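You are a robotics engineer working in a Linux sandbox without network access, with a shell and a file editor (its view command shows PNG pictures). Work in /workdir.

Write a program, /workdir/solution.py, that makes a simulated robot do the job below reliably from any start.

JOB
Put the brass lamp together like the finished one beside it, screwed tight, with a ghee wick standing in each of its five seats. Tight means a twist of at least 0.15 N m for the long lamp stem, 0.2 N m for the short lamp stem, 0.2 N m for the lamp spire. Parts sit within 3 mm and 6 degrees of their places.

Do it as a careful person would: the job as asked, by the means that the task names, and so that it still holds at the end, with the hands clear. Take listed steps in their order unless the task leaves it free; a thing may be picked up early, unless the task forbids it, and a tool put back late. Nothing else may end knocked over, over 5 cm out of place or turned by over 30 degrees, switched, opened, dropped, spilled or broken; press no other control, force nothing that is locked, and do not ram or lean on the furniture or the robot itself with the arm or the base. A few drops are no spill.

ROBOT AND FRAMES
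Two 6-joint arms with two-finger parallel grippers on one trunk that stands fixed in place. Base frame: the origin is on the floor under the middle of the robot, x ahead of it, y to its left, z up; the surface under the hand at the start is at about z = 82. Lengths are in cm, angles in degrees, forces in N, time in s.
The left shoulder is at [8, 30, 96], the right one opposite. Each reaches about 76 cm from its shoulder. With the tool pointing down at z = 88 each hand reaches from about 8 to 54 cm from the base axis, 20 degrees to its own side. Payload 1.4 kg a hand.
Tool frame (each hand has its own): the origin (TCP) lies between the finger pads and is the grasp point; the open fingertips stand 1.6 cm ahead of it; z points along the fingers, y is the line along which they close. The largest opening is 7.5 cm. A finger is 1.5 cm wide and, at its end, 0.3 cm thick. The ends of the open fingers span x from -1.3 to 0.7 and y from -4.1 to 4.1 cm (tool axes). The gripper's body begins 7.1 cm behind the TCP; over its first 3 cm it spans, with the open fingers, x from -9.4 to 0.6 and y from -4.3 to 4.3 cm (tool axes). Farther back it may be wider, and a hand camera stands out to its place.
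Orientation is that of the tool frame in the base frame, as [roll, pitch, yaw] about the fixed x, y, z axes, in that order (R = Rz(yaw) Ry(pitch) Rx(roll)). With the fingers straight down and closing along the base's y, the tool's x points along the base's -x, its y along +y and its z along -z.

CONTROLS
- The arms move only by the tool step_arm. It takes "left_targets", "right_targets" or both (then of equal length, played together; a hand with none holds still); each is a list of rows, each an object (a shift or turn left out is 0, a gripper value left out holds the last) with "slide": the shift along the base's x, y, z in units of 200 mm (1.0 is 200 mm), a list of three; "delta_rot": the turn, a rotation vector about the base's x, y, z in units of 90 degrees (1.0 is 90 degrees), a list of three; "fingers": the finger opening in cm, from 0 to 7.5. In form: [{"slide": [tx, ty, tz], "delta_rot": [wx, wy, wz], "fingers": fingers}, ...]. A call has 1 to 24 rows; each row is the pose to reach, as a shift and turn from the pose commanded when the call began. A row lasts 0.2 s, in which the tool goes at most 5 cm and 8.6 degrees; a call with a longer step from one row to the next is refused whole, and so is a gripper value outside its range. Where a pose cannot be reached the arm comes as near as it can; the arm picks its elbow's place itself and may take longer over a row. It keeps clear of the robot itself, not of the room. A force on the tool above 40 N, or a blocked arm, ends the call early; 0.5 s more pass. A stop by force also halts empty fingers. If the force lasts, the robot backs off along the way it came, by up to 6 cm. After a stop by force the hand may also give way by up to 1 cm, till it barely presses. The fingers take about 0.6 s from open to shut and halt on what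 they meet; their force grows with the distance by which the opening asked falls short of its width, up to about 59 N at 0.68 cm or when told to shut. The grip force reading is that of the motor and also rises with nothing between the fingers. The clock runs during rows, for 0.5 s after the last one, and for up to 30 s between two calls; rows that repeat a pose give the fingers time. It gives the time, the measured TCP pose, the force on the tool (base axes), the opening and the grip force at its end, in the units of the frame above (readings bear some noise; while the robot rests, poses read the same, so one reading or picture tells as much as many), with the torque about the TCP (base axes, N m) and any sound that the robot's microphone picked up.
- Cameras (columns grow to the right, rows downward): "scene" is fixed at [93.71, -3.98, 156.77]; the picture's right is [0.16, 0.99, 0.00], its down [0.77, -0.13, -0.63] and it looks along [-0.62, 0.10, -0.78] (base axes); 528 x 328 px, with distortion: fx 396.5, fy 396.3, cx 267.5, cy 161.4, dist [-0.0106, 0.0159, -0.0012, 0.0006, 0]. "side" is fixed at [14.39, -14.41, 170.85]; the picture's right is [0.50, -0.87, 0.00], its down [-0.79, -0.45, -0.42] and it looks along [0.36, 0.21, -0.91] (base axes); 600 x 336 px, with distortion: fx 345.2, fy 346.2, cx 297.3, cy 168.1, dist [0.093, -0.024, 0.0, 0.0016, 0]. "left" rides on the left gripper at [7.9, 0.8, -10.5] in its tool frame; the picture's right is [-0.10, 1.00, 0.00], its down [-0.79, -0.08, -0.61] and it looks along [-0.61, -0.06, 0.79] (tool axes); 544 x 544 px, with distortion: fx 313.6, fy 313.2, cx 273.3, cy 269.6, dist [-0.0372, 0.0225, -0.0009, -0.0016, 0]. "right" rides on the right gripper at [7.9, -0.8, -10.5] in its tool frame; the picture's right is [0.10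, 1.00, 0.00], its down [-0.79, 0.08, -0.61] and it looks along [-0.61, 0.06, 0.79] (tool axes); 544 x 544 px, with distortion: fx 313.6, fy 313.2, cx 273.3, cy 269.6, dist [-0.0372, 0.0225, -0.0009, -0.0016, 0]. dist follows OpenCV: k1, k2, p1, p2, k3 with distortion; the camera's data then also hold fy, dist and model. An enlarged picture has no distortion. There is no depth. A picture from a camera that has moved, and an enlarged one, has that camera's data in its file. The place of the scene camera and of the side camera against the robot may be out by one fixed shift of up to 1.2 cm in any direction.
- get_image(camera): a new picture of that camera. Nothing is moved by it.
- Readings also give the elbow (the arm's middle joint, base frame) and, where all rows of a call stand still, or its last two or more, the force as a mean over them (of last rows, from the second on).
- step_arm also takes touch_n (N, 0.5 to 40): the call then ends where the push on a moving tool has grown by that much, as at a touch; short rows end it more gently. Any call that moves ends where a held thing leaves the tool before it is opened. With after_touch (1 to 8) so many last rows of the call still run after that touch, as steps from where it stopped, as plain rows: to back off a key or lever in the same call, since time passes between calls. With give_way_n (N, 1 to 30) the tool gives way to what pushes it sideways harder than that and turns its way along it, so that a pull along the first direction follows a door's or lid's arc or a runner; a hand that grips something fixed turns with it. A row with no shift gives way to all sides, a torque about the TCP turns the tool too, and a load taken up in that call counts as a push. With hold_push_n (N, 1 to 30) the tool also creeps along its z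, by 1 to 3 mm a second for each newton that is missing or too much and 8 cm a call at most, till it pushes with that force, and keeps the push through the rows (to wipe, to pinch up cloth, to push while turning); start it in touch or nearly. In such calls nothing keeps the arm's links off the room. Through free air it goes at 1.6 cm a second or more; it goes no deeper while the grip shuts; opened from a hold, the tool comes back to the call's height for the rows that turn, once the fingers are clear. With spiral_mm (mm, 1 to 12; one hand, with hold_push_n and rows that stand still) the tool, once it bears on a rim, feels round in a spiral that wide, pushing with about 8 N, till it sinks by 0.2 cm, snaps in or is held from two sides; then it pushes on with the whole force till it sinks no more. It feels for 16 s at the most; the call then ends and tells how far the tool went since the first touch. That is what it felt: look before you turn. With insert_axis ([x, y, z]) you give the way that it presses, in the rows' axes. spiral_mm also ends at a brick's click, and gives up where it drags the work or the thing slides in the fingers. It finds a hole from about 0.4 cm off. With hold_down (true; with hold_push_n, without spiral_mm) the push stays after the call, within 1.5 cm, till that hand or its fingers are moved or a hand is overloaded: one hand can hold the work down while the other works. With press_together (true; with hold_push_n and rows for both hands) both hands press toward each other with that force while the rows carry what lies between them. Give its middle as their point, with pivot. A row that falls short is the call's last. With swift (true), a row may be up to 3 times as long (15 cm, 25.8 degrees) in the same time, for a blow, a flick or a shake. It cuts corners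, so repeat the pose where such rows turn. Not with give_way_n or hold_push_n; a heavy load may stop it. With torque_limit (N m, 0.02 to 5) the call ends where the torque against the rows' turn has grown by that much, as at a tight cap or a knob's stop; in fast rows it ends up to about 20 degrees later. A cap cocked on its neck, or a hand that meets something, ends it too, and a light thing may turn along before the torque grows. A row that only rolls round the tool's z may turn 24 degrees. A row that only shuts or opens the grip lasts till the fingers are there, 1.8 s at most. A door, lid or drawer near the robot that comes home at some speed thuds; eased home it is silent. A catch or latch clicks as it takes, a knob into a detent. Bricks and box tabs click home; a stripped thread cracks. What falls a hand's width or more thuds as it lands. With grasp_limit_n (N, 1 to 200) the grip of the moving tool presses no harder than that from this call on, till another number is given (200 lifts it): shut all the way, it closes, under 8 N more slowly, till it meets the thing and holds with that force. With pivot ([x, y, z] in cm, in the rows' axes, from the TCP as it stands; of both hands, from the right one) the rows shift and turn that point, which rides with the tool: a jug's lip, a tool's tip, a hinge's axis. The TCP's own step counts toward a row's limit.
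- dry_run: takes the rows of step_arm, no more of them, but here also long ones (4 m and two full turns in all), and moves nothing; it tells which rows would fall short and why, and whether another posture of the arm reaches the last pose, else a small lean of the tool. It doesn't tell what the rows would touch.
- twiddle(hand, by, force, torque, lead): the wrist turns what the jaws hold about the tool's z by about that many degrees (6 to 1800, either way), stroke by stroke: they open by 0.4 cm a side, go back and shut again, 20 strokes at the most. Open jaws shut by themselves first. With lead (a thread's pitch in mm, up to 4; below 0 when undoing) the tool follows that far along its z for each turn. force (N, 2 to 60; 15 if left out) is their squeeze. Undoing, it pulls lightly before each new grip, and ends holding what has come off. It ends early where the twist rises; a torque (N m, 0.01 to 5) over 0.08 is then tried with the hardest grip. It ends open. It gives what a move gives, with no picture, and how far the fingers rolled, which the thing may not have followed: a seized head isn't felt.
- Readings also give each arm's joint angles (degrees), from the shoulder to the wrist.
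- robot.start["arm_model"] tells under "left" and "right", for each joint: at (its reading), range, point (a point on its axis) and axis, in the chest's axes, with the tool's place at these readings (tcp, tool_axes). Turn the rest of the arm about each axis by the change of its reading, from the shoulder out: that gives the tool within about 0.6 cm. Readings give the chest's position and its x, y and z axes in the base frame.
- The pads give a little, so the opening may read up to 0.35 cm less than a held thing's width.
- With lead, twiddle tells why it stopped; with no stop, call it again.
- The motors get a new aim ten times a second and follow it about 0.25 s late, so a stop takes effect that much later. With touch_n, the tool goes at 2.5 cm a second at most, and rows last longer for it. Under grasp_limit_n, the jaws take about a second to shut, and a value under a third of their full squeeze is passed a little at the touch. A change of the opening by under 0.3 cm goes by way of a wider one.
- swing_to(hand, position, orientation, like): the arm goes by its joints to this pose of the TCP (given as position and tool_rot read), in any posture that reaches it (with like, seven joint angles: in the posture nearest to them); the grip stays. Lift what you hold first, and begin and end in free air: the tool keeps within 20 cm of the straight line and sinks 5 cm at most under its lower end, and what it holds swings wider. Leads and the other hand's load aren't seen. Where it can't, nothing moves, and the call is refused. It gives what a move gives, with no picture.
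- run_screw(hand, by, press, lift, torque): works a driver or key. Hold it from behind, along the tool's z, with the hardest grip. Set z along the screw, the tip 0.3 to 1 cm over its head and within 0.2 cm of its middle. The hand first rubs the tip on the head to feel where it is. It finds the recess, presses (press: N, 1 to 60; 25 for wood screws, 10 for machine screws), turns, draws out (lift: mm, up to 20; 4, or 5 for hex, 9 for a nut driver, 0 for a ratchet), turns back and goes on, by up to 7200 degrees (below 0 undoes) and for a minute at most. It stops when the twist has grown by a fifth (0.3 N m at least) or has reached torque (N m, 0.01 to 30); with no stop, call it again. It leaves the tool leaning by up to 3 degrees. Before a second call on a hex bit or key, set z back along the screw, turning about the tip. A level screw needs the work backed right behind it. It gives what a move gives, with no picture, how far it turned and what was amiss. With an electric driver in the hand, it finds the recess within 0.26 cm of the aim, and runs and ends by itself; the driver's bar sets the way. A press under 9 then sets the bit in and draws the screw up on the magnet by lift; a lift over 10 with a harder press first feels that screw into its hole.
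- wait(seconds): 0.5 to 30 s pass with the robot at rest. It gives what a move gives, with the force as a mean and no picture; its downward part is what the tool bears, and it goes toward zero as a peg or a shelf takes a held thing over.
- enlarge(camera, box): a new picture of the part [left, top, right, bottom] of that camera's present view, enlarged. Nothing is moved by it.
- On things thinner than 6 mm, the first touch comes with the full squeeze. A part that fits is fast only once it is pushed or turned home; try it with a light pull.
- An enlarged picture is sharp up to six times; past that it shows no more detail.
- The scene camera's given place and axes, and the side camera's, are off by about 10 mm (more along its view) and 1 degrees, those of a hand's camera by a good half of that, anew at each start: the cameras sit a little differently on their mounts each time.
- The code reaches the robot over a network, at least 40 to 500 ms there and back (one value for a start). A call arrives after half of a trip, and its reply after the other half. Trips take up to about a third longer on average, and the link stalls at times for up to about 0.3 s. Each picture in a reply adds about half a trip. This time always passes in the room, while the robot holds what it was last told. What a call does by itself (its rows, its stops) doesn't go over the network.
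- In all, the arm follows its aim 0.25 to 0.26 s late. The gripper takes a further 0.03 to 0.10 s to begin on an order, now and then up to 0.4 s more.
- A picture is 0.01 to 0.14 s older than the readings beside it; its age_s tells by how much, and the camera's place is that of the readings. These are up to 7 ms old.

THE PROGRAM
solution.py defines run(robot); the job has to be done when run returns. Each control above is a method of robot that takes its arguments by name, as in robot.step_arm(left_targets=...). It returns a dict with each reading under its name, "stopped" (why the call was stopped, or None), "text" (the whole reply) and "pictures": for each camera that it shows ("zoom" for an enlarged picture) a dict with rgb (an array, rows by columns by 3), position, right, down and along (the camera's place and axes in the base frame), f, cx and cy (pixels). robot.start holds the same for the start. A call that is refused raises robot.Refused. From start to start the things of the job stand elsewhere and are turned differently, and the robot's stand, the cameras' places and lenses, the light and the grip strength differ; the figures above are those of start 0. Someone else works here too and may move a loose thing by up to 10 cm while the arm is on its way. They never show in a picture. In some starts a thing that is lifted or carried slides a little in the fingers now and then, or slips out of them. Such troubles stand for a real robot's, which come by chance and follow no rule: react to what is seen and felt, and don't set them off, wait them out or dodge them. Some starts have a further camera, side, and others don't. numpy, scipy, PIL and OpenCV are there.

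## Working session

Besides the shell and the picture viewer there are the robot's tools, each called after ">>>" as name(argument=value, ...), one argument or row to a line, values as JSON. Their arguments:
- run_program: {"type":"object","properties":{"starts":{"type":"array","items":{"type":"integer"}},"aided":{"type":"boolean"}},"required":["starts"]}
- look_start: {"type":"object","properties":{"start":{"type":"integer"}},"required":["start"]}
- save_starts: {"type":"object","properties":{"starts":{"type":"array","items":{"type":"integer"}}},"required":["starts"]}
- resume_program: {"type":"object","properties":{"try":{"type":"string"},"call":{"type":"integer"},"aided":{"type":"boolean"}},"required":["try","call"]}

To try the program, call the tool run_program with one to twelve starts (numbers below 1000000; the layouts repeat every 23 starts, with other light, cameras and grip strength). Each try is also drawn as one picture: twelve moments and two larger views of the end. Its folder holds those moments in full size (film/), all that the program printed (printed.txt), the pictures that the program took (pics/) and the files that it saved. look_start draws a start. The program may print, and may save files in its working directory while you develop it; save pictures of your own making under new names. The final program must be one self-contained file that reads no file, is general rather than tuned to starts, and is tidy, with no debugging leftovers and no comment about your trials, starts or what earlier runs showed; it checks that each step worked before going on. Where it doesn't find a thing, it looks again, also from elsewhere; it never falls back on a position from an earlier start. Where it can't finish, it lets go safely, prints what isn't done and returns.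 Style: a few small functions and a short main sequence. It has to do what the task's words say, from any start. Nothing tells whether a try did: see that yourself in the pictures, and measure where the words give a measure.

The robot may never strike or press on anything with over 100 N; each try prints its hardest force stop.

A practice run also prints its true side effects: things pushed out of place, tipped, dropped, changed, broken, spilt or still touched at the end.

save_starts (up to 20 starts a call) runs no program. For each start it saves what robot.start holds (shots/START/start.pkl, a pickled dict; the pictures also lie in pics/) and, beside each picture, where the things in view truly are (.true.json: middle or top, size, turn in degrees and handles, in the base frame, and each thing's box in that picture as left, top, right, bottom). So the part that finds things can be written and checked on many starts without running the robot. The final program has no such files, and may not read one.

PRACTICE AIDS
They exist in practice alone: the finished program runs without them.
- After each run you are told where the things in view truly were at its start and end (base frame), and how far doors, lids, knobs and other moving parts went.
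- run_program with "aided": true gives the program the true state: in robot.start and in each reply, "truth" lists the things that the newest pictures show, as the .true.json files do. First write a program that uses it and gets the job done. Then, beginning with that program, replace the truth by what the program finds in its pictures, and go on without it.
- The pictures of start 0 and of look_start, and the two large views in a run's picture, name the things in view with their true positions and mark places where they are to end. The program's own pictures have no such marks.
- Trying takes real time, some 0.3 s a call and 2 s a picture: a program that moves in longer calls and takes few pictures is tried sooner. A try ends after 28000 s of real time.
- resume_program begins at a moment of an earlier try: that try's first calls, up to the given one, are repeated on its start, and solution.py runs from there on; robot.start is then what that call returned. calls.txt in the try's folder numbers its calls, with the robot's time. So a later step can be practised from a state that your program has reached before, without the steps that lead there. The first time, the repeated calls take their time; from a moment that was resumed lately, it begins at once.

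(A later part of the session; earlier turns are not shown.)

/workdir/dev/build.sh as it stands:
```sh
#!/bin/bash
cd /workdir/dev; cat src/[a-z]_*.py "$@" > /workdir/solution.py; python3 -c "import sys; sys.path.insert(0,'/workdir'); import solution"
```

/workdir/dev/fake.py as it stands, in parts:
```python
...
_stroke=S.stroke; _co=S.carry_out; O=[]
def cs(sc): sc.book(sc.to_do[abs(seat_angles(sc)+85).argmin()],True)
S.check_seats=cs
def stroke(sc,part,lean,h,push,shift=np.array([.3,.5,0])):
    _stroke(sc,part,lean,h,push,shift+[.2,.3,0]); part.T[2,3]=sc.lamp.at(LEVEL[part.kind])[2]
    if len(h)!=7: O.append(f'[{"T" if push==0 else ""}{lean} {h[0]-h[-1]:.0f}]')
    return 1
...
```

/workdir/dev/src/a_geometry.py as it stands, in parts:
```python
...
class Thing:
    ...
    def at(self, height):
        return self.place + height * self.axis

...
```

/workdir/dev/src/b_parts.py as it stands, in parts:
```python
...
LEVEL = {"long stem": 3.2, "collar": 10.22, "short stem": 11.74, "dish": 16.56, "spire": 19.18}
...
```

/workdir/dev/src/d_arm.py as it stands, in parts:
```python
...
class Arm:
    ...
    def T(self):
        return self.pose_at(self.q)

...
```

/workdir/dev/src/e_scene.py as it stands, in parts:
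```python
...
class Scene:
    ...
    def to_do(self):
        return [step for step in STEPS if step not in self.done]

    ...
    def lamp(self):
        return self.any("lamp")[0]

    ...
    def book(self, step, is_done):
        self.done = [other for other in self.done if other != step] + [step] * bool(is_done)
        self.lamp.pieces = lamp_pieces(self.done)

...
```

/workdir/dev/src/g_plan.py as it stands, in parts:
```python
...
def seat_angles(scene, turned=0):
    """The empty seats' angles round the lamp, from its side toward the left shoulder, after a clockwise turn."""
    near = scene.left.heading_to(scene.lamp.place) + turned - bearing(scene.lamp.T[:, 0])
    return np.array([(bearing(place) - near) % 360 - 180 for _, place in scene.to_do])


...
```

```bash
cd /workdir/dev; cat src/f_*.py src/g_*.py
```

```text
# ---------------------------------------------------------------- finding things

# What is looked for, in this order, and how much of its outline it must show.
STAGES = [(("finished lamp", "dish", "lamp", "collar"), 0.43), (("long stem", "short stem", "spire"), 0.5),
          (("wick",), 0.7), (("wick",), 0.48)]


def grid(middle, half, step):
    xs, ys = (np.arange(m - h, m + h, step) for m, h in zip(middle, np.broadcast_to(half, 2)))
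    return np.stack(np.meshgrid(xs, ys, COUNTER), -1).reshape(-1, 3)


def at_rest(thing, axes, spot=ORIGIN):
    """The thing with these axes, resting with its middle over the spot."""
    skin = thing.placed(pose(axes=axes)).skin()
    return thing.placed(pose(spot - [*axes[:2, 2] * (skin @ axes[:, 2]).mean(), skin[:, 2].min()], axes))


def ways_to_rest(thing, tilt):
    if thing.kind == "board":
        yaws = range(-90, 90, 3)
    elif tilt:
        yaws = range(0, 360, 24 if thing.kind == "wick" else 12)
    else:
        yaws = [0] if thing.is_round else range(0, 360 if thing.kind == "lamp" else 72, 12)
    return [at_rest(thing, turn(yaw * UP) @ turn([0, tilt, 0])) for yaw in yaws]


def proposals(views, shapes, places, shown, count, blur=2.5):
    """Tries the shapes at all the places, in the views that show each place, and gives the best few."""
    found, cells, yellower = [], places[:, :2] // 12, bool((places[:, 2] < COUNTER + 2).all())
    for cell, shape in itertools.product(np.unique(cells, axis=0), shapes):
        some = (cells == cell).all(1)
        spots, middle, total = places[some], places[some].mean(0), 0
        for view, sees in zip(views, shown[:, some]):
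            if sees.any():
                points, outward = view.outline(shape.placed(pose(middle) @ shape.T))
                total = total + sees * view.agreement(points + (spots - middle)[:, None], outward, yellower, blur).mean(1)
        scores = total / (shown[:, some].sum(0) + 0.3)
        found += [(scores[i], spots[i], shape) for i in peaks(scores, spots, count)]
    best = peaks(np.array([row[0] for row in found]), np.array([row[1] for row in found]), count)
    return [shape.placed(pose(spot) @ shape.T) for _, spot, shape in (found[i] for i in best)]


def peaks(scores, places, count, apart=1.8):
    order, best = np.argsort(-scores), []
    while len(order) and len(best) < count:
        best.append(order[0])
        order = order[norm(places[order] - places[order[0]]) > apart]
    return best


def slack(thing, shift):
    """The spread of a resting thing's pose."""
    if thing.is_raised:
        return spread(shift, 5, 0.15, 8)
    return spread(shift, 5, 0.05, 8) if thing.tilt > 3 else spread(shift, 0, 0, 0 if thing.is_round else 4)


def adjust(scene, views, reaches=(6, 4, 3, 2, 2)):
    """Brings the cameras of these views and all known things into agreement."""
    marks = scene.things + [scene.board]
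    free = {thing: slack(thing, 0.5) for thing in marks} | {view.camera: spread(0.7, 0.7, spin=0.7) for view in views}
    refine(views, marks, free, reaches)


def find_board(scene, view):
    places = grid((50, 0), (24, 45), 0.8)
    yellowness = packed(cv2.blur(view.rgb @ [0.5, 0.5, -1], (99, 99)))
    places = places[view.shows(places) & (sample(yellowness, view.project(places)) > 25)]
    boards = proposals([view], ways_to_rest(scene.board, 0), places, np.ones((1, len(places))), 3, blur=5)
    boards += [Thing("board", moved(board.T, by=90 * UP)) for board in boards]
    for board in boards:
        search([view], [board], board, spread(0.8, 0.5, spin=1.5), blurs=(6, 4, 2))
    if not boards:
        raise Trouble("the board was not found")
    scene.board = max(boards, key=lambda board: evidence([view], board))
    level = pose([*scene.board.place[:2], COUNTER], turn(bearing(scene.board.T[:, 0]) * UP))
    view.camera.T, scene.board.T = level @ inverse(scene.board.T) @ view.camera.T, level


def overlaps(thing, others):
    skin = thing.skin()
    hull = Block(skin)
    return any((hull.distance(other.skin()) < -0.15).any() or np.median(Block(low).distance(skin)) < 0
               for other in others for low in [other.skin()[other.skin()[:, 2] < other.place[2] + 10]]
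               if norm(other.place - thing.place) < 20)


def find_kinds(scene, views, kinds, places, least):
    """Adds the lost things of these kinds, the most telling outlines first."""
    wanted = {kind: Thing(kind, pose(), PIECES.get(kind, lamp_pieces(scene.done))) for kind in scene.lost if kind in kinds}
    if not wanted:
        return
    golden = np.array([view.is_golden(places + UP) for view in views])
    places, golden = places[golden.any(0)], golden[:, golden.any(0)]
    shown = np.array([view.shows(places + 0.5 * UP, scene.things) for view in views])
    likely = (golden & shown).sum(0) > 0.6 * shown.sum(0)
    found = [thing for kind in wanted for tilt in TILTS.get(kind, [0]) for thing in
             proposals(views, ways_to_rest(wanted[kind], tilt), places[likely], shown[:, likely], 9 if kind == "wick" else 3)]
    for thing in found:
        search(views, [thing], thing, slack(thing, 0.3), blurs=(2.5, 1.5), others=scene.things)
        refine(views, [thing], {thing: slack(thing, 0.3)}, (3, 2, 2), scene.things)
    while found := [thing for thing in found if thing.kind in scene.lost
                    and not overlaps(thing, scene.things) and match(views, thing, scene.things) > least]:
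        found.sort(key=lambda thing: evidence(views, thing, scene.things))
        scene.things.append(found.pop())


def find_on_lamp(scene, views):
    """Adds the next part if it is lost and stands on the lamp, screwed down or not."""
    kind, place = scene.to_do[0]
    if kind in scene.lost and kind != "wick" and scene.all("lamp"):
        found = [Thing(kind, scene.lamp.T @ pose(place + rise * UP, shape.T[:3, :3]))
                 for rise in (0, 0.3, 0.6, 1) for shape in ways_to_rest(Thing(kind, pose()), 0)]
        for part in found:
            refine(views, [part], {part: slack(part, 0.1)}, others=scene.things)
        part = max(found, key=lambda part: evidence(views, part, scene.things))
        scene.things += [part] * bool(match(views, part, scene.things) > 0.45)


def find_lost(scene, views, stages=STAGES):
    places = grid((50, 10), (30, 56), 0.4)
    places[:, 2] = scene.ground(places)
    for kinds, least in stages:
        find_on_lamp(scene, views)
        find_kinds(scene, views, kinds, places, least)
    adjust(scene, views)


def check(scene, kind):
    """Books each step with a part of this kind as done or not, by whether close pictures show the part in its place."""
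    lamp, places = scene.lamp, [place for other, place in STEPS if other == kind]
    views = look(scene, scene.left, {lamp: slack(lamp, 0.3)}, lamp.at(places[0][2]))
    for place in places:
        part = Thing(kind, lamp.T @ pose(place))
        scene.book((kind, place), False)
        refine(views, [part], {part: spread(0.2, 3, 0.1)}, (5, 3, 2), scene.things)
        sits = norm(inner(lamp.T, part.place) - place) < 0.29 and part.tilt < 6
        scene.book((kind, place), sits and match(views, part, scene.things) > 0.45)
    return views


def search_dish(scene):
    """Looks into the dish from several sides for wicks, in their seats or not."""
    arm, lamp, views = scene.left, scene.lamp, []
    for heading in arm.heading_to(lamp.place) + np.array([35, -35, 0]):
        poses = [pose(lamp.at(28) - ring(8, 0, np.radians(heading)), tool_axes(heading, lean)) for lean in (35, 45, 55)]
        if poses := [T for T in poses if leeway(arm.joints_for(T)) > 1 and min(Room(scene, arm).gaps(arm.joints_for(T))) > 2]:
            travel(scene, arm, poses[0])
            views += look(scene, arm, {})
    views, floor = views[:-1] + check(scene, "wick"), grid((0, 0), 5.8, 0.2) * [1, 1, 0]
    find_kinds(scene, views, ["wick"], floor[abs(norm(floor) - 3.9) < 1.9] + lamp.at(WICK_PLACES[0][2] + 0.1), 0.6)


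def locate(scene, view, error):
    """Finds a camera's true pose from the known things in its picture; tells whether that worked."""
    marks, given = scene.things + [scene.board], view.camera.T
    search([view], marks, view.camera, error, blurs=(12, 8, 8, 6, 4, 3, 2), others=marks)
    refine([view], marks, {view.camera: spread(0.7, 1, spin=1)})
    found = np.concatenate([hits([view], mark, marks) for mark in marks])
    if found.sum() < 0.35 * len(found) + 30:
        view.camera.T = given
    return view.camera.T is not given


def fit_mount(arm, views):
    """Finds the hand camera's place on the gripper from where its pictures show the fingers."""
    outlines = [(FINGER_OUTLINE + (0, arm.width / 2, 0)) * (1, side, 1) for side in (1, -1)]
    fingers = [Thing("fingers", np.eye(4), [(Wire(outline, ORIGIN, golden=False), ORIGIN) for outline in outlines])]
    views = [copy.copy(view) for view in views]
    for view in views:
        view.camera, view.links = arm.mount, []
    search(views, fingers, arm.mount, spread(0.4, 0.4, spin=0.4), blurs=(8, 6, 5, 4, 3, 2, 1.5))
    refine(views, fingers, {arm.mount: spread(0.2, 0.2, spin=0.2)}, reaches=(4, 3, 2, 2))


def look_around(scene, arm, overview, shift):
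    """Pictures of the things from several poses of the hand; they also tell where hand and camera truly are."""
    middle, views, joints = np.mean([thing.place for thing in scene.things + [scene.board]], 0), [], []
    out = np.clip(norm((middle - arm.shoulder[:3, 3])[:2]) - 20, 26, 40) + shift
    for swing, distance, height, heading, lean in ((0, 26, 101, 0, 12), (25, 24, 102, 10, 20), (0, out, 98, 0, 42),
                                                   (-22, out - 2, 99, 45, 30), (14, out - 4, 100, -40, 28)):
        T = reach_pose(arm, arm.heading_to(middle) + arm.side * swing + shift, distance, height, arm.side * heading, lean)
        if leeway(arm.joints_for(T)) > 1 and min(Room(scene, arm).gaps(arm.joints_for(T))) > 4:
            travel(scene, arm, T, WIDE_OPEN)
            if locate(scene, view := scene.hand_view(arm), spread(1.3, 3, spin=3)):
                views, joints = views + [view], joints + [arm.q]
                if len(views) == 2:
                    find_lost(scene, [overview, *views], STAGES[:1])
                arm.calibrate(joints, views)
    park(scene, arm)
    return joints, views


def drop_doubtful(scene, views, least):
    scene.things = [thing for thing in scene.things if (hits(views, thing, scene.things) - least).sum() >= 0]
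    scene.things = [thing for thing in scene.things if scene.all("lamp") or not thing.is_raised]


def survey(scene, shift):
    """Looks for all the things from the scene camera and both hands, and calibrates the cameras and the arms on them."""
    overview = scene.mosaic()
    if not scene.things:
        find_board(scene, overview)
    else:
        adjust(scene, [overview], (10, 6, 4, 3, 2))
    drop_doubtful(scene, [overview], 0.4)
    find_lost(scene, [overview])
    for arm in scene.arms:
        if not arm.has_moved:
            leave_start(scene, arm)
        park(scene, arm)
    tours = {arm: look_around(scene, arm, overview, shift) for arm in scene.arms}
    views = [overview] + [view for _, seen in tours.values() for view in seen]
    adjust(scene, views)
    drop_doubtful(scene, views, 0.45)
    scene.things = scene.without(*(wick for wick in scene.all("wick") if wick.is_raised or match(views, wick, scene.things) < 0.75))
    find_lost(scene, views, STAGES[:-1])
    for arm, (joints, seen) in tours.items():
        fit_mount(arm, seen)
        arm.calibrate(joints, seen)
    if len(scene.done) >= len(LEVEL):
        search_dish(scene)
    find_lost(scene, views, STAGES[-1:])
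    scene.home = scene.lamp.place.copy()
    places = np.vstack([scene.board.skin(), scene.any("finished lamp")[0].place, *(thing.place for thing in scene.things)])
    scene.zone = scene.zone or Block([(x, y, z) for x, y, _ in places for z in (0, 2 * COUNTER)])
    return views




# ---------------------------------------------------------------- choosing grips and places

# A way to hold a thing: how freely (not at all below 0), the tool's heading and lean, and its lean against the thing.
Way = collections.namedtuple("Way", "ease heading lean slant")
Move = collections.namedtuple("Move", "ease arm thing take goal leave", defaults=[None] * 5)
EASY, STROKE_STEP = 1.6, 7.5


def grip_pose(thing, heading, lean):
    point, depth = thing.at(thing.grip.height), thing.grip.depth
    if thing.lies:
        point[2], depth = max(point[2], thing.bottom + 1.2), 0.95
    if thing.leans:
        heading = bearing(thing.axis * (thing.axis @ ring(1, 0, np.radians(heading))))
    return pose(point, tool_axes(heading, lean)) @ pose(-depth * UP)


def stand_off(T, share=1.0):
    return moved(T, share * (2.5 * UP - 3.5 * T[:3, 2]))


def approach(T):
    return [stand_off(T), stand_off(T, 2.2)]


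def opening(thing):
    return min(WIDE_OPEN, thing.grip.width + thing.grip.play)


def ease(room, poses, width, floor=0):
    """How freely the arm takes all these poses, by the joints' leeway and the gaps; not exact below floor."""
    joints = [room.arm.joints_for(T) for T in poses]
    least = min(EASY, *(leeway(q) / 8 for q in joints))
    for q in joints:
        if least > floor:
            gap, fingertips = room.gaps(q, width)
            least = min(least, gap - 0.4 if fingertips > 0.1 else -1)
    return least


def ways_to_hold(scene, arm, thing, leans=None, rise=2, *left_out):
    """The best way at each of these leans to grip the thing and lift it by rise."""
    room, ways = Room(scene, arm, thing, *left_out), []
    leans = range(-48 if thing.lies else 24, 60, 4) if leans is None else leans
    if thing.leans:
        choices = [([bearing(side * thing.axis)], side * thing.tilt) for side in (1, -1)]
    else:
        choices = [(arm.heading_to(thing.place) + np.array(sorted(range(-126, 127, 9), key=abs)), 0)]
    for lean, (headings, tilt) in itertools.product(leans, choices):
        best = Way(0, 0, 0, 0)
        for heading in headings:
            cost = 0.003 * abs(heading - headings[0]) + 0.004 * abs(abs(lean) - 36)
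            if EASY - cost > best.ease:
                T = grip_pose(thing, heading, lean)
                value = ease(room, [T, moved(T, rise * UP), *approach(T)], opening(thing), best.ease)
                best = max(best, Way(value * (1 - cost / EASY), heading, lean, lean + tilt))
        ways += [best] * bool(best.ease > 0)
    return ways


def best_move(scene, arm, thing, takes, goal, rise=2, tip=0):
    """The freest way from one of these grips to the goal, where the thing may be left tipped by tip degrees."""
    leans = [lean for lean in range(-52, 60, 4) if goal.lies or any(abs(lean - take.slant) <= tip for take in takes)]
    moves = [Move(2 / (1 / take.ease + 1 / leave.ease) * (1 - abs(take.slant - leave.slant) / 50), arm, thing, take, goal, leave)
             for leave in ways_to_hold(scene, arm, goal, leans, rise, thing)
             for take in takes if abs(take.slant - leave.slant) <= tip]
    return max([Move(0), *moves], key=lambda move: move.ease)


def elbow_room(scene, thing, spots, *left_out):
    """The gap that the thing would have to the others at each spot; below 0 where it can't stand."""
    skin = inner(thing.T, thing.skin())
    radius, base = (norm(points[:, :2]).max() for points in (skin, skin[skin[:, 2] < 0.1]))
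    others = np.vstack([other.skin()[:, :2] for other in scene.without(thing, *left_out)])
    brink = abs(scene.board_distance(spots)) - base - 0.7
    return np.where(brink > 0, cKDTree(others).query(spots[:, :2])[0] - radius, brink)


def free_spots(scene, arm, thing, count=8):
    spots = grid(scene.board.place[:2], (26, 44), 1.0)
    spots[:, 2] = scene.ground(spots)
    spots = spots[scene.zone.distance(spots) < -2]
    far = np.max([norm((spots - each.shoulder[:3, 3])[:, :2]) for each in (arm, scene.left)], 0)
    gaps = elbow_room(scene, thing, spots)
    scores = np.minimum(gaps, 6) - 0.4 * np.maximum(far - 50, 0) - 0.03 * norm(spots - thing.place)
    spots, scores = spots[gaps > 1], scores[gaps > 1]
    return spots[peaks(scores, spots, count, 4)]


def moves_aside(scene, thing):
    """Moves that stand the thing on a free spot; failing these, moves that lay it the other way round."""
    takes = {arm: ways for arm in scene.arms if (ways := ways_to_hold(scene, arm, thing))}
    tip = thing.leans * (30 if thing.kind == "wick" else 10)
    for swings in ([None], [110, -110] * bool(thing.lies)):
        moves = []
        for arm, swing in itertools.product(takes, swings):
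            for spot in free_spots(scene, arm, thing):
                axes = turn((arm.heading_to(spot) + swing) * UP) @ turn([0, thing.tilt, 0]) if swing else np.eye(3)
                moves.append(best_move(scene, arm, thing, takes[arm], at_rest(thing, axes, spot), tip=tip))
        if moves := [move for move in moves if move.ease > 0]:
            return moves
    return []


def handiness(scene, arm, thing, leans, *left_out):
    """How freely the arm could take the thing once the lamp stands complete."""
    future = copy.copy(scene)
    future.things = scene.without(*left_out) + [Thing("finished lamp", scene.lamp.T)]
    return max((way.ease for way in ways_to_hold(future, arm, thing, leans)), default=0)


def best_move_aside(scene, thing):
    def worth(move):
        after = handiness(scene, scene.left, move.goal, (40, 48), thing)
        return 2 / (1 / move.ease + 1 / (after + 0.3 * thing.leans)) if after or thing.leans else 0

    return max([Move(0)] + [move._replace(ease=worth(move)) for move in moves_aside(scene, thing)], key=lambda move: move.ease)


def next_move(scene, thing, goal, rise):
    """The left arm's move that brings the thing to its goal, or else a move that prepares for that."""
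    direct = best_move(scene, scene.left, thing, ways_to_hold(scene, scene.left, thing) * (not thing.leans), goal, rise)
    if direct.take and direct.take.ease > 0.45 * EASY:
        return direct
    aside = best_move_aside(scene, thing)
    return aside if 0.45 * aside.ease > (direct.take.ease if direct.take else 0) else direct


def widest_sweep(scene, part):
    """The lean and the headings of the longest stroke that turns a part on the lamp, and the heading to come in by."""
    room, straight = Room(scene, scene.left, part, scene.lamp), scene.left.heading_to(part.place)
    best = 0, [], 0
    for lean in (40, 32, 48, 56, 64):
        poses = {heading: grip_pose(part, heading, lean) for heading in straight - np.arange(-8, 9) * STROKE_STEP}
        for is_free, run_of in itertools.groupby(poses, key=lambda heading: ease(room, [poses[heading]], opening(part)) > 1):
            sweep = list(run_of)
            if is_free and len(sweep) > len(best[1]) + 1:
                if entries := [heading for heading in sweep if ease(room, approach(poses[heading]), opening(part)) > 0.6]:
                    best = lean, sweep, around(entries, straight, 0)[0]
    if len(best[1]) < 5:
        raise Trouble(f"there is no room to turn the {part.kind}")
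    return best


def around(headings, middle, angle):
    """The part of a sweep, this angle wide, that lies nearest to the middle."""
    return sorted(sorted(headings, key=lambda heading: abs(heading - middle))[:1 + round(angle / STROKE_STEP)], reverse=True)


def handiest_wick(scene):
    """A wick that is on the lamp already, or else the one that is easiest to take."""
    def worth(wick):
        arms = scene.arms if wick.lies or not ways_to_hold(scene, scene.left, wick, (32, 40)) else [scene.left]
        ways = [way for arm in arms for way in ways_to_hold(scene, arm, wick, (-40, -16, 8, 32) if wick.lies else (32, 40))]
        return wick.is_raised, max(ways, default=[0])[0] / len(arms)

    return max(scene.any("wick"), key=worth)


def seat_angles(scene, turned=0):
    """The empty seats' angles round the lamp, from its side toward the left shoulder, after a clockwise turn."""
    near = scene.left.heading_to(scene.lamp.place) + turned - bearing(scene.lamp.T[:, 0])
    return np.array([(bearing(place) - near) % 360 - 180 for _, place in scene.to_do])


def homeward(scene):
    """A small shift that undoes the lamp's creeping and keeps it clear of the finished lamp and within easy reach."""
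    most = 32 / np.ptp(scene.lamp.skin()[:, 2]).clip(12)
    spots = scene.lamp.place + np.vstack([ORIGIN, *(ring(r, 0, np.arange(0, 6.2, 0.4)) for r in (most / 2, most))])
    gaps = elbow_room(scene, Thing("foot", scene.lamp.T), spots, scene.lamp)
    apart, far = norm(spots - scene.any("finished lamp")[0].place), norm((spots - scene.left.shoulder[:3, 3])[:, :2])
    scores = 3 * np.minimum(gaps, 3) + 2 * np.minimum(apart, 21) - np.maximum(far, 50) - 0.8 * norm(spots - scene.home)
    return spots[scores.argmax()] - scene.lamp.place
```

```bash
cd /workdir/dev; cat src/h_*.py src/i_*.py; cat dbg.py dbg2.py exp7.py rp.py rl.py
```

```text
# ---------------------------------------------------------------- handling the parts

IN_HAND = spread(0.3, 3, spin=2)
NEAR = spread(0, 0, 0.1)
TIGHT = {"long stem": 0.15, "short stem": 0.2, "spire": 0.2}  # N m
IDLE_TWIST = 0.13  # N m that the joints' friction adds to the reading
PUSH = 12.5  # N down on the lamp, so that the friction under its foot bears that twist


def reach_for(scene, arm, thing, heading, lean):
    """Brings the open fingers round the thing, looking at it on the way."""
    park(scene, scene.other(arm))
    travel(scene, arm, stand_off(grip_pose(thing, heading, lean), 2.2), opening(thing))
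    planned, is_in_dish = thing.at(thing.grip.height), thing.kind == "wick" and thing.is_raised
    for share in (1, 0.25, 0):
        look(scene, arm, {thing: slack(thing, 0.3) + NEAR}, planned if is_in_dish else None)
        if norm(thing.at(thing.grip.height) - planned) > 1:
            raise Trouble(f"the {thing.kind} has moved")
        arm.glide(stand_off(grip_pose(thing, heading, lean), share), pace=0.6)
    arm.settle(grip_pose(thing, heading, lean))


def holds_load(arm):
    if arm.load:
        arm.send([arm.aim] * 3, SHUT)
    return arm.load and arm.squeeze > 2


def grip(arm, thing):
    arm.send([arm.aim] * 3, 0 if thing.lies else SHUT, grasp_limit_n=thing.grip.squeeze)
    if abs(arm.width - thing.grip.width) > 0.5 or arm.squeeze < 2:
        raise Trouble(f"the fingers did not close on the {thing.kind}")


def pick_up(scene, arm, thing, way):
    reach_for(scene, arm, thing, way.heading, way.lean)
    grip(arm, thing)
    arm.load, arm.hold, arm.lift = thing, inverse(arm.T) @ thing.T, thing.grip.weight
    arm.hold[1, 3] = 0
    arm.glide(moved(arm.T, 2 * UP), pace=0.3)


def let_go(arm):
    arm.relax()
    play, arm.load = arm.load.grip.play if arm.load else 2, None
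    arm.send([], arm.width + play)


def put_down(scene, arm, goal, way):
    """Lowers the load till it bears on the counter, and leaves it there."""
    thing, T, ground = arm.load, grip_pose(goal, way.heading, way.lean), scene.ground(goal.place)
    travel(scene, arm, moved(T, 2 * UP))
    for height in (0.7, -0.15):
        look(scene, arm, {thing: IN_HAND})
        T = moved(T, (ground + height - thing.placed(T @ arm.hold).bottom) * UP)
        arm.glide(T, pace=0.2)
    let_go(arm)
    thing.T = moved(thing.T, by=turn_between(thing.axis, goal.axis))
    thing.T[2, 3] += ground - thing.bottom
    arm.glide(stand_off(T, 2.2), pace=0.4)
    look(scene, arm, {thing: slack(thing, 0.4)})


def carried_to(arm, T, point):
    """The hand's pose nearest to T that has its load upright on this point."""
    held = arm.load.placed(T @ arm.hold)
    return moved(T, point - held.place, turn_between(held.axis, UP), held.place)


def lower_in(scene, place, mouth):
    """Lines the left hand's load up over a place on the lamp, whose stud or rim begins mouth above it, and lowers it."""
    arm, thing, lamp = scene.left, scene.left.load, scene.lamp
    reach = outer(lamp.T, place + mouth * UP) - arm.shoulder[:3, 3]
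    slant = -reach * [1, 1, 0] * reach[2] / dot(reach[:2], reach[:2])

    def way_in(height):
        return outer(lamp.T, place) + height * UP + max(height - mouth + 0.1, 0) * slant

    for _ in range(16):
        look(scene, arm, {thing: IN_HAND, lamp: slack(lamp, 0.3)}, way_in(mouth))
        height = thing.place[2] - way_in(0)[2]
        aside = norm(thing.place - way_in(height))
        if thing.leans:
            break
        if aside < 0.25 and height < 0.2:
            return
        if aside < 0.25 and height < mouth - 0.25:
            arm.glide(carried_to(arm, arm.T, way_in(-0.15)), pace=0.2)
        elif aside < 0.09 and thing.tilt < 2 and mouth + 0.1 < height < mouth + 0.7:
            arm.dip(height - max(mouth - 0.7, -0.2))
        else:
            if height < mouth + 0.1:
                arm.dip(height - mouth - 0.5)
            arm.settle(carried_to(arm, arm.T, way_in(mouth + 0.4)), (0.05, 0.05, 0.2), arm.hold[:3, 3])
    raise Trouble(f"the {thing.kind} did not go into its place")


def fit_on(scene, place, mouth, way):
    """Leaves the left hand's load in a place on the lamp, or else lifts it clear again."""
    arm = scene.left
    above = carried_to(arm, pose(axes=tool_axes(way.heading, way.lean)), outer(scene.lamp.T, place + (mouth + 1.8) * UP))
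    travel(scene, arm, above)
    try:
        lower_in(scene, place, mouth)
    except Trouble:
        arm.glide(moved(arm.T, ((above - arm.T)[2, 3] + 1) * UP), pace=0.3)
        raise
    let_go(arm)
    arm.glide(stand_off(arm.T, 2), pace=0.5)


def carry_out(scene, move, finish=None):
    """Makes the move; if it can't be finished, puts the thing back."""
    origin = move.thing.placed(move.thing.T)
    pick_up(scene, move.arm, move.thing, move.take)
    try:
        (finish or functools.partial(put_down, scene, move.arm, move.goal))(move.leave)
    except Trouble:
        if holds_load(move.arm):
            put_down(scene, move.arm, origin, move.take)
        raise


def bring(scene, thing, place, mouth):
    """Puts a thing in a place on the lamp, first standing it up or passing it nearer if need be."""
    for _ in range(4):
        goal = thing.placed(scene.lamp.T @ pose(place))
        move = next_move(scene, thing, goal, mouth + 1.8)
        if move.goal is goal:
            return carry_out(scene, move, functools.partial(fit_on, scene, place, mouth))
        if move.ease:
            carry_out(scene, move)
    raise Trouble(f"the {thing.kind} can't be brought to the lamp")


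def stroke(scene, part, lean, headings, push, shift=ORIGIN):
    """Turns a part on the lamp clockwise through the headings; gives the twist that this took at the end."""
    arm, lamp = scene.left, scene.lamp
    arm.glide(grip_pose(part, headings[0], lean))
    look(scene, arm, {part: spread(0.3, 1, 0.1), lamp: slack(lamp, 0.3)})
    arm.settle(grip_pose(part, headings[0], lean), 0.3)
    grip(arm, part)
    arm.lift, hold = -push, inner(arm.T, part.at(part.grip.height))
    poses = map(moved, [grip_pose(part, heading, lean) for heading in headings], np.linspace(0, shift, len(headings)))
    arm.follow([arm.q] + [arm.joints_for(T) for T in poses][1:], rest=3)
    twist, (x, y, _) = arm.moment[2], outer(arm.T, hold)
    let_go(arm)
    lamp.T, part.T = (pose((x, y, thing.place[2]), lamp.T[:3, :3]) for thing in (lamp, part))
    return twist


def back_out(arm, part, heading, lean):
    arm.glide(grip_pose(part, heading, lean))
    arm.glide(stand_off(arm.T, 2), pace=0.6)


def screw_tight(scene, part):
    """Screws the part down till two strokes in a row have taken the twist that is asked for."""
    (lean, headings, entry), tight = widest_sweep(scene, part), TIGHT[part.kind] + IDLE_TWIST
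    reach_for(scene, scene.left, part, entry, lean)
    for count in range(int(2500 / STROKE_STEP / (len(headings) - 1))):
        if stroke(scene, part, lean, headings, PUSH if count else 3) > tight:
            twist = stroke(scene, part, lean, around(headings, entry, 45), PUSH, homeward(scene))
            if twist > tight and abs(part.place - scene.lamp.at(LEVEL[part.kind]))[2] < 0.2:
                return back_out(scene.left, part, entry, lean)
    raise Trouble(f"the {part.kind} did not come tight")


def join(scene, part, place):
    """Checks that the part sits in its place; from then on it is a piece of the lamp."""
    if not part.is_round:
        scene.lamp.T = pose(scene.lamp.place, turn(bearing(part.T[:, 0]) * UP))
    scene.things.remove(part)
    scene.book((part.kind, place), True)
    check(scene, part.kind)
    if (part.kind, place) in scene.to_do:
        raise Trouble(f"the {part.kind} does not sit in its place")


def find_yaw(scene):
    """Finds how the lamp has turned: by the dish's spouts, then by the wicks."""
    lamp = scene.lamp
    views = look(scene, scene.left, {}, lamp.at(LEVEL["dish"]))
    for yaws in (range(-36, 36, 6), range(0, 360, 72)):
        trials = [lamp.placed(moved(lamp.T, by=yaw * UP)) for yaw in yaws]
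        edges = [[view.edges(trial, scene.without(lamp)) for view in views] for trial in trials]
        scores = [np.concatenate([view.agreement(points[None], outward, rim, 4)[0]
                                  for view, (points, _, outward, rim) in zip(views, row) if len(points)]).mean() for row in edges]
        lamp.T = trials[np.argmax(scores)].T
        refine(views, [lamp], {lamp: slack(lamp, 0.3)}, (8, 5, 3), scene.things)


def turn_lamp(scene, angle):
    """Turns the whole lamp by its spire, clockwise so that it stays tight, as far as one stroke goes."""
    lamp = scene.lamp
    lean, headings, entry = widest_sweep(scene, lamp)
    headings = around(headings, entry, angle)
    reach_for(scene, scene.left, lamp, entry, lean)
    stroke(scene, lamp, lean, headings, 0, homeward(scene))
    lamp.T = moved(lamp.T, by=(headings[-1] - headings[0]) * UP)
    back_out(scene.left, lamp, entry, lean)
    find_yaw(scene)


def make_room(scene, part):
    """Moves those other parts aside that could not be gripped any more once the lamp has grown."""
    loose = [thing for thing in scene.without(scene.lamp) if thing.kind in GRIP]
    for thing in loose:
        if thing is not part and not any(handiness(scene, arm, thing, None, *loose) > 0.6 for arm in scene.arms):
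            if (move := best_move_aside(scene, thing)).ease:
                carry_out(scene, move)


def mount(scene, kind, place):
    part, lamp = scene.any(kind)[0], scene.lamp
    if not part.is_raised:
        make_room(scene, part)
    rest = resting_place(kind, place)
    if part.place[2] > lamp.at(rest[2] + 0.28)[2] or not part.is_raised:
        bring(scene, part, rest, lamp.skin()[:, 2].max() - lamp.at(rest[2])[2])
    if kind in THREADED:
        screw_tight(scene, part)
    if not lamp.is_round:
        find_yaw(scene)
    join(scene, part, place)


def set_wick(scene):
    """Sets a wick in a side seat; after the first, the lamp is turned to bring all the empty seats within reach."""
    wick = handiest_wick(scene)
    if wick.is_raised and not best_move_aside(scene, wick).ease:
        turn_lamp(scene, 75)
        raise Trouble("a wick that lies in the dish was out of reach")
    if wick.is_raised:
        carry_out(scene, best_move_aside(scene, wick))
    for _ in range(6):
        if len(scene.to_do) < 5 and abs(seat_angles(scene)).max() > 124:
            turn_lamp(scene, min(range(0, 360, 3), key=lambda turned: max(abs(seat_angles(scene, turned)).max(), 100)))
    _, place = scene.to_do[abs(seat_angles(scene) + 85).argmin()]
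    bring(scene, wick, np.array(place), 0.3)
    join(scene, wick, place)


# ---------------------------------------------------------------- the job

def free_hand(scene, arm):
    """Sets down what the hand still holds, opens it and draws it back; its load then counts as lost."""
    load = arm.load
    if holds_load(arm):
        height = load.bottom - scene.ground(load.place)
        arm.glide(moved(arm.T, -min(height, 3) * UP), pace=0.2)
    if load or Room(scene, arm).gaps(arm.q)[0] < 2.5:
        let_go(arm)
        arm.glide(stand_off(arm.T, 2), pace=0.4)
    park(scene, arm)
    scene.things = scene.without(load)


def attempt(scene, action, *arguments):
    """Tells whether the action went through."""
    try:
        action(scene, *arguments)
    except (Trouble, scene.robot.Refused) as trouble:
        print("Trouble:", trouble)
        return False
    return True


def assemble(scene, shift):
    survey(scene, shift)
    if scene.lost:
        raise Trouble(f"the {scene.lost[0]} was not found")
    while scene.to_do:
        if scene.to_do[0][0] == "wick":
            set_wick(scene)
        else:
            mount(scene, *scene.to_do[0])


def run(robot):
    scene = Scene(robot)
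    for shift in (0, 3, -3, 6, -6) * 2:
        attempt(scene, assemble, shift)
        for arm in scene.arms:
            if arm.has_moved and not attempt(scene, free_hand, arm):
                attempt(scene, free_hand, arm)
        if not scene.to_do:
            return print("The lamp is put together and its wicks are set.")
    print("Not done:", ", ".join(kind for kind, _ in scene.to_do))


# ---- development only
import pickle, time
np.set_printoptions(precision=2, suppress=True, linewidth=220)
NAMES={'lamp foot':'foot','lamp collar':'collar','oil dish':'dish','ghee wick':'wick','long lamp stem':'long stem','short lamp stem':'short stem','lamp spire':'spire','finished brass lamp':'finished lamp','lamp board':'board'}
def truth_things(truth):
    out=[]
    for t in truth:
        if t['name'] in NAMES and t['tilt']==0:
            k=NAMES[t['name']]; T=pose([*t['centre'][:2],t['foot_top_z'][0]],turn([0,0,t['yaw']]))
            if k in('dish','finished lamp'): T=T@pose([0,.7,0],turn([0,0,-90]))
            if k=='board': T=T@pose([0,0,0],turn([0,0,90]))
            out.append(Thing(k,T))
    return out
def draw(v,things,S=1):
    im=cv2.resize(np.ascontiguousarray(v.rgb[...,::-1]),None,fx=S,fy=S,interpolation=cv2.INTER_CUBIC)
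    for t in things:
        P,m,o,rim=v.edges(t,things)
        for (x,y),r in zip((v.project(P)+.5)*S-.5,rim): cv2.circle(im,(int(x*8),int(y*8)),5,(255,0,0) if r else (255,0,255),-1,cv2.LINE_AA,3)
    return im
def mont(ims,cols,f='/workdir/pics/m.png'):
    h=max(i.shape[0] for i in ims); w=max(i.shape[1] for i in ims)
    W=np.zeros((h*((len(ims)+cols-1)//cols),w*cols,3),'u1')
    for k,i in enumerate(ims): W[k//cols*h:k//cols*h+i.shape[0],k%cols*w:k%cols*w+i.shape[1]]=i
    cv2.imwrite(f,W)
class Spy:
    def __init__(s,r): s.r=r; s.start=r.start; s.Refused=r.Refused; s.n=0; s.now=dict(r.start); s.f=None if type(r).__name__=='Replay' else open('rec.pkl','wb'); s.rec('start',{},r.start)
    def __getattr__(s,name):
        if name.startswith('__'): raise AttributeError(name)
        def f(**k):
            s.n+=1; a=getattr(s.r,name)(**k); s.now.update(a); s.rec(name,k,a)
            if a.get('stopped'): print(f'[{s.n}] STOPPED',a['stopped'])
            extra=[l for l in a.get('text','').split('\n') if not l.startswith(('left','right','time','chest','taken','stops so far','stopped')) and 'f, cx' not in l]
            if extra: print(f'[{s.n}] TEXT',extra)
            return a
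        return f
    def rec(s,name,k,a):
        if s.f:
            a=dict(a); a['pictures']={c:{**p,'rgb':cv2.imencode('.png',p['rgb'])[1]} for c,p in (a.get('pictures') or {}).items()}
            pickle.dump((name,k,a),s.f); s.f.flush()
    def __getstate__(s): return {'n':s.n}
    def true(s,kind): return [(t['centre'],t['yaw'],t['tilt'],t['foot_top_z'][0]) for t in s.now.get('truth',[]) if NAMES.get(t['name'])==kind]

def load_rec(f):
    out=[]; f=open(f,'rb')
    while 1:
        try: n,k,a=pickle.load(f)
        except EOFError: return out
        for p in a['pictures'].values(): p['rgb']=cv2.imdecode(p['rgb'],1)
        out.append((n,k,a))
class End(BaseException): pass
class Replay:
    replay=True
    class Refused(Exception): pass
    def __init__(s,run): s.log=load_rec(f'/workdir/runs/{run}/rec.pkl'); s.start=s.log[0][2]; s.i=0
    def __getattr__(s,name):
        def f(**k):
            while name!='step_arm' and s.i+1<len(s.log) and s.log[s.i+1][0]=='step_arm': s.i+=1
            if name=='step_arm' and s.i+1<len(s.log) and (s.log[s.i+1][0]!=name or set(k)!=set(s.log[s.i+1][1]) or len([*k.values()][0])==1<len([*s.log[s.i+1][1].values()][0])-2): return s.log[max(j for j in range(s.i+1) if s.log[j][0] in('start',name))][2]
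            s.i+=1
            if s.i>=len(s.log) or s.log[s.i][0]!=name: raise End(f'diverged at {s.i}')
            return s.log[s.i][2]
        return f
def all_truth(log,upto=10**9):
    d={}
    for n,k,a in log[:upto]:
        for t in a.get('truth') or []:
            if t['name'] in NAMES: d[t['name'],round(t['centre'][0]/2)*(t['name']=='ghee wick'),round(t['centre'][1]/2)*(t['name']=='ghee wick')]=t
    return list(d.values())
def centre(t):
    if t.kind in('dish','finished lamp'): return outer(t.T,[0,0,1.3 if t.kind=='dish' else 13.1])
    return t.at(np.vstack([s.skin+o for s,o in t.pieces])[:,2].max()/2)
def versus(t,truth):
    c=[u for u in truth if NAMES.get(u['name'])==t.kind]
    if not c: return np.full(3,99.),0
    f=lambda u: np.array(u['centre'])+(turn([0,0,u['yaw']])@[0,.7,0])*(t.kind in('dish','finished lamp'))
    u=min(c,key=lambda u:norm(f(u)-centre(t))); return centre(t)-f(u),t.tilt-u['tilt']

# ---- development tracing
import os, traceback
G_={'ims':[],'spy':None}
def state_of(scene):
    def pcs(t): 
        allp=[s for k in PIECES for s,o in PIECES[k]]
        return [(allp.index(s),o) for s,o in t.pieces]
    th=lambda L:[(t.kind,t.T,pcs(t)) for t in L]
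    return dict(things=th(scene.things),home=scene.home,board=scene.board.T,cam=scene.camera.T,lenses=scene.lenses,zone=scene.zone.skin,to_do=scene.to_do,done=scene.done,
        arms=[{k:getattr(a,k) for k in('shoulder','zeros','tip','aim','miss','trim','lift','hold')}|{'mount':a.mount.T,'load':scene.things.index(a.load) if a.load else None,'housing':[s.skin for s,o in a.housing]} for a in scene.arms])
def restore(robot,f):
    d=pickle.load(open(f,'rb')); robot.start={**robot.start,'pictures':d['lenses']}; scene=Scene(robot)
    allp=[s for k in PIECES for s,o in PIECES[k]]; th=lambda L:[Thing(k,T,[(allp[i],o) for i,o in p]) for k,T,p in L]
    scene.things,scene.home,scene.board.T,scene.zone=th(d['things']),d.get('home'),d['board'],Block(d['zone'])
    scene.camera.T,scene.done=d['cam'],[min(STEPS,key=lambda s:norm(np.subtract(s[1],p))) for k,p in d['done']]
    for a,s in zip(scene.arms,d['arms']):
        a.mount.T=s.pop('mount'); l=s.pop('load'); a.housing=[(Block(k),ORIGIN) for k in s.pop('housing')]; a.__dict__.update(s); a.load=None if l is None else scene.things[l]
    return scene
def P(*a):
    with open('log.txt','a') as f: print(f'[{G_["spy"].n}]',*a,file=f)
def save(scene,tag):
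    n=G_['spy'].n; pickle.dump(state_of(scene),open(f'state{n}.pkl','wb')); P('STATE',tag,'t%.0f cpu%.0f real%.0f'%(G_['spy'].now['time'],time.process_time(),time.time()-G_['t0']))
def err(t):
    t=Thing('foot',t.T) if t.kind=='lamp' else t
    e,dt=versus(t,G_['spy'].now.get('truth') or []); return '' if e[0]==99 else f' e{e} dt{dt:.0f}'
_refine=refine
def refine(views,*a,**k):
    G_['views']=views; return _refine(views,*a,**k)
_look=look
def look(scene,arm,free,*a,**k):
    before={t:t.place.copy() for t in free}
    try: return _look(scene,arm,free,*a,**k)
    finally:
        vs=G_['views']; d=difference(arm.tip,np.eye(4))
        P(' look',arm.name[0],'tip %.2f %.1f'%(norm(d[0]),norm(d[1])),*[f'| {t.kind[:5]} m'+'/'.join('%.0f'%(100*match([v],t,scene.things)) for v in vs)+f' d{norm(t.place-before[t]):.2f} {t.place} tilt{t.tilt:.1f}{err(t)}' for t in free],*([f'hold{outer(arm.hold,arm.load.grip.height*UP)} trim{arm.trim+0*arm.q} sag{arm.sag(arm.q)[3]:.1f}'] if arm.load else []))
        mont([cv2.resize(draw(v,scene.things+[scene.board]),None,fx=544/v.size[1],fy=544/v.size[1]) for v in vs],2 if len(vs)>1 else 1,f'look{G_["spy"].n:04d}.jpg')
def wrap(name,show=lambda *a,**k:'',after=lambda r,*a,**k:None):
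    f=globals()[name]
    def g(*a,**k):
        s=show(*a,**k)
        if s is not None: P(name,s)
        r=f(*a,**k); s=after(r,*a,**k)
        if s is not None: P('  ->',name,s)
        return r
    globals()[name]=g
def tr(*kinds): return ' | '.join(f'{k} {G_["spy"].true(k)}' for k in kinds)
wrap('carry_out',lambda sc,m,*a:save(sc,'move') or f'{m.thing.kind} {m.arm.name} take{np.array(m.take)} leave{np.array(m.leave)} to {m.goal.place} tilt{m.goal.tilt:.0f}')
wrap('grip',lambda *a:None,lambda r,arm,t:f'w{arm.width} f{G_["spy"].now[arm.name+"_grasp_force"]} at{inner(arm.T,t.at(t.grip.height))}')
wrap('pick_up',lambda *a:None,lambda r,sc,arm,t,w:f'w{arm.width} short{arm.aim-arm.q-arm.sag(arm.q)} sag{arm.sag(arm.q)} {t.place}{err(t)}')
wrap('put_down'); wrap('fit_on',lambda sc,p,m,w:save(sc,'fit') or f'{p} {m:.2f}')
wrap('stroke',lambda *a:None,lambda r,sc,part,*a:f'{r} '+tr(part.kind,'foot'))
wrap('screw_tight',lambda sc,p:save(sc,'screw') or ''); wrap('turn_lamp'); wrap('free_hand',lambda sc,a:a.name); wrap('find_yaw',lambda sc:f'{bearing(sc.lamp.T[:,0]):.0f}',lambda r,sc:f'{bearing(sc.lamp.T[:,0]):.0f} '+tr('dish')); wrap('mount',lambda sc,k,p:save(sc,'mount') or k); wrap('set_wick',lambda sc:save(sc,'wick') or '')
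wrap('survey',after=lambda vs,sc,*a:f'{len(vs)} views lost {sc.lost} done {len(sc.done)} '+' '.join(f'\n     {t.kind[:5]} m{100*match(vs,t,sc.things):.0f} {t.place} tilt{t.tilt:.0f}{err(t)}' for t in sc.things))
def spy(robot,n=0):
    G_['spy']=Spy(robot); G_['spy'].n=n; G_['t0']=time.time(); return G_['spy']

_run=run; MAXTROUBLE=4
def attempt(scene,action,*a):
    try: action(scene,*a); return True
    except (Trouble,scene.robot.Refused) as t:
        P('TROUBLE',t,[f.name for f in traceback.extract_tb(t.__traceback__) if f.name!='g']); print(G_['spy'].n,'Trouble:',t)
        G_['nt']=G_.get('nt',0)+1
        if G_['nt']>=MAXTROUBLE: raise End()
        return False
def run(robot):
    try: _run(spy(robot))
    except End: pass
    except Exception: P(traceback.format_exc()); print(traceback.format_exc()[-300:])
    P('END t%.0f cpu%.0f real%.0f'%(G_['spy'].now['time'],time.process_time(),time.time()-G_['t0']))

import sys; sys.path.insert(0,'/workdir')
import solution as S
from solution import *
os.makedirs('/tmp/rp',exist_ok=True); os.chdir('/tmp/rp'); open('log.txt','w')
def at(run,state,call=None):
    call=state if call is None else call
    r=Replay(run); r.i=call
    for n,k,a in r.log[:call+1]: r.start={**r.start,**a} if state is not None else r.start
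    r=spy(r,call); sc=restore(r,f'/workdir/runs/{run}/state{state}.pkl') if state is not None else Scene(r)
    for a in sc.arms: a.has_moved=state is not None
    return sc
# replay only the looks that follow a saved state
from rp import *
import re
def looks(run,state,n=99):
    """yields (scene, arm, has close-ups) before each recorded look"""
    sc=at(run,state); sp=sc.robot; r=sp.r
    while n and r.i+1<len(r.log):
        name,k,a=r.log[r.i+1]
        if name=='step_arm':
            r.i+=1; sp.now.update(a)
            for arm in sc.arms:
                if arm.name+'_targets' in k:
                    if arm.load and k[arm.name+'_targets'][0].get('fingers',0)>0.3: return
                    arm.note(a)
        elif name=='get_image':
            sp.n=r.i; n-=1; i=r.i
            yield sc,sc.left if k['camera']=='left' else sc.right
            r.i=max(r.i,i+1)
        else: r.i+=1
def states(run,tag):
    L=open(f'/workdir/runs/{run}/log.txt').read().split('\n')
    return [(int(l[1:l.index(']')]),L[i+1]) for i,l in enumerate(L) if 'STATE '+tag in l]
```

```bash
cd /workdir/dev; python3 - <<'E'
s=open('fake.py').read()
s=s.replace("""def cs(sc): sc.book(sc.to_do[abs(seat_angles(sc)+85).argmin()],True)
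S.check_seats=cs
""","""S.check=lambda *a:[]
""")
s=s.replace("; part.T[2,3]=sc.lamp.at(LEVEL[part.kind])[2]\n","\n    if part.kind!='lamp': part.T[2,3]=sc.lamp.at(LEVEL[part.kind])[2]\n")
open('fake.py','w').write(s)
E
./build.sh dbg.py; time OMP_NUM_THREADS=1 python3 fake.py
```

```text
0: loR28* loL36 [32 120] coL48(0.9) shL36 [40 105] diL40 spL44 [48 120] wiL44/0.6 [T48 90] wiL44/0.6 wiL52 wiL52 wiL48/0.6 OK [-0.11 -1.26] d20.7 b10.1 t355 cpu12
1: loL36 [40 120] coL32 shL36 [40 120] diL36 spL40 [40 120] wiL56/0.7 [T40 90] wiL44/0.6 wiL40 wiL48 wiL-36>56* wiL40/0.6 OK [0.18 0.18] d23.0 b10.2 t364 cpu15
2: loL36 [40 120] coL36(0.7) shL36 [40 120] diL36 spL44 [40 120] wiL36/0.6 [T40 98] wiL48/0.6 wiL52 wiL52 wiR36* wiL40/0.6 OK [0.13 0.42] d25.3 b7.3 t367 cpu18
3: !!the long stem can't be brought to the lamp ['mount', 'bring'] [0. 0.] d23.2 b9.9 t14 cpu1
4: loR36* loL36 [40 98] coL40(0.9) shL36 [40 120] diL36 spL40 [40 120] wiL56/0.8 [T40 98] wiL52/0.6 wiL48 wiL24* wiL48 wiR44>-48* wiL44/0.6 OK [0.84 0.52] d25.9 b7.5 t413 cpu18
5: loL36 [32 112] coL40 shL36 [40 98] diL36 spL48 [48 120] wiL48/0.6 [T40 75] wiL44/0.6 wiL44 wiL52 wiL48/0.6 OK [ 0.63 -1.07] d20.7 b7.5 t328 cpu12
6: spR44>-40(0.3)* loR40* loL48 [40 120] coR36* coL40 shL36 [40 120] diL44 spL40 [48 120] wiL56/0.7 [T48 98] wiL44/0.6 wiL52 wiL48 wiL48/0.6 OK [0.23 0.59] d25.3 b6.8 t412 cpu22
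7: loL36 [40 82] coR36* coL36 shL40 [40 90] diL40 spL48 [56 105] wiL52/0.6 [T48 90] wiL52/0.6 wiL48 wiL48 wiL48/0.6 OK [-1.89 -2.94] d20.0 b2.0 t353 cpu14
8: loR36* loL36 [40 120] coR36/0.9* coL32 shL36 [40 120] diL40 spL44 [48 120] wiL52/0.7 [T48 90] wiL52/0.6 wiL48 wiL48 wiR36* wiL40/0.6 OK [0.46 0.08] d23.5 b10.0 t423 cpu27
9: loR36* loL32 [32 120] coL40 shL36 [40 98] diL40 spL44 [48 120] wiL40/0.6 [T48 90] wiL52/0.6 wiL48 wiL8>-4* wiL-36>52* wiL48 wiR44>-48* wiL52/0.6 OK [ 0.18 -0.65] d20.8 b5.5 t438 cpu25
10: loR36* loL36 [32 105] coL36 shL36 [40 98] diL40 spL48 [48 120] wiL52/0.7 [T48 90] wiL52/0.6 wiL48 wiL48 wiL52/0.6 OK [-0.3 -2. ] d20.7 b5.3 t355 cpu14
11: loR36* loL36 [40 52] coR36* coL40 shL48 [56 90] diL40 spL52(0.5) [48 105] wiL52/0.8 [T48 105] wiL56/0.6 wiL44 wiL52 wiL44/0.6 OK [-3.11 -1.32] d20.5 b5.7 t376 cpu22
12: spL36* loL48>-40(0.8)/0.5* loL36 [40 120] coL40(0.9) shL36 [40 120] diL36 spL40 [40 120] wiL40/0.6 [T40 82] wiL56/0.6 wiL44 wiL48 wiL44>-48* wiL48/0.6 OK [0.07 0.47] d21.8 b5.9 t402 cpu18
13: loL48 [40 90] coL36 shL36 [40 120] diL36 spL40 [40 120] wiL44/0.6 [T40 90] wiL44/0.6 wiL44 wiL48 wiL40>-48* wiL48/0.6 OK [0.04 0.55] d22.7 b11.5 t360 cpu13
14: shL36* loL36 [40 120] coR36* coL40 shL36 [40 120] diL44 spL52(0.8) [40 120] wiL52/0.9 [T40 120] wiL36/0.6 wiL44 wiR36* wiL48 wiL56/0.6 OK [0.44 0.2 ] d22.4 b4.8 t406 cpu20
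15: loR36* loL36 [40 60] coL40(0.8) shL36 [40 90] diL40 spL44 [56 120] wiL40/0.6 [T40 82] wiL56/0.6 wiL48 wiL48 wiL48/0.6 OK [-1.78  0.7 ] d20.9 b9.9 t351 cpu12
16: loL52(0.9) [40 52] coL36 shL36 [40 120] diL36 spL40 [40 120] wiL56/0.6 [T40 75] wiL40/0.6 wiL48 wiL48 wiR48* wiL52/0.6 OK [0.26 0.02] d20.7 b7.5 t358 cpu13
17: loR36* loL36 [32 120] coR36* coL36 shL36 [32 120] diL48 spL44 [48 120] wiL44/0.7 [T48 90] wiL40/0.6 wiL44 wiL52 wiL-36>52* wiL52/0.6 OK [ 0.89 -0.77] d20.8 b13.5 t422 cpu21
18: loL52(0.8) [40 98] coR32* coL36 shL36 [40 98] diL40 spL44 [48 120] wiL44/0.6 [T48 90] wiL48/0.6 wiL56 wiL48 wiL44/0.6 OK [ 0.62 -2.33] d20.7 b7.1 t360 cpu15
19: loL48 [40 120] coL36 shL36 [40 120] diL36 spL40 [40 120] wiL44/1.0 [T40 120] wiL44/0.6 wiL52 wiL52 wiL48/0.6 OK [0.48 0.15] d20.9 b7.4 t333 cpu11
20: loL36 [32 120] coL32 shL36 [40 120] diL40 spL44 [48 120] wiL52/0.7 [T48 98] wiL52/0.6 wiL48 wiL48 wiL40/0.6 OK [0.95 0.32] d26.2 b7.8 t334 cpu11
21: loR36* loL36 [40 120] coL36 shL36 [40 120] diL36 spL40 [40 120] wiL56/0.8 [T40 105] wiL36/0.6 wiL44 wiL52 wiL52/0.5 OK [ 0.05 -0.81] d20.8 b8.7 t366 cpu17
22: loR36* loL36 [32 120] coL44 shL36 [32 120] diL36 spL48 [40 120] wiL48 [T48 120] wiL44/0.6 wiL48 wiR36* wiL52 wiR-36>56* wiL48/0.6 OK [0.12 0.38] d21.3 b8.6 t424 cpu18
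real	3m9.205s
user	6m9.910s
sys	0m0.286s
```

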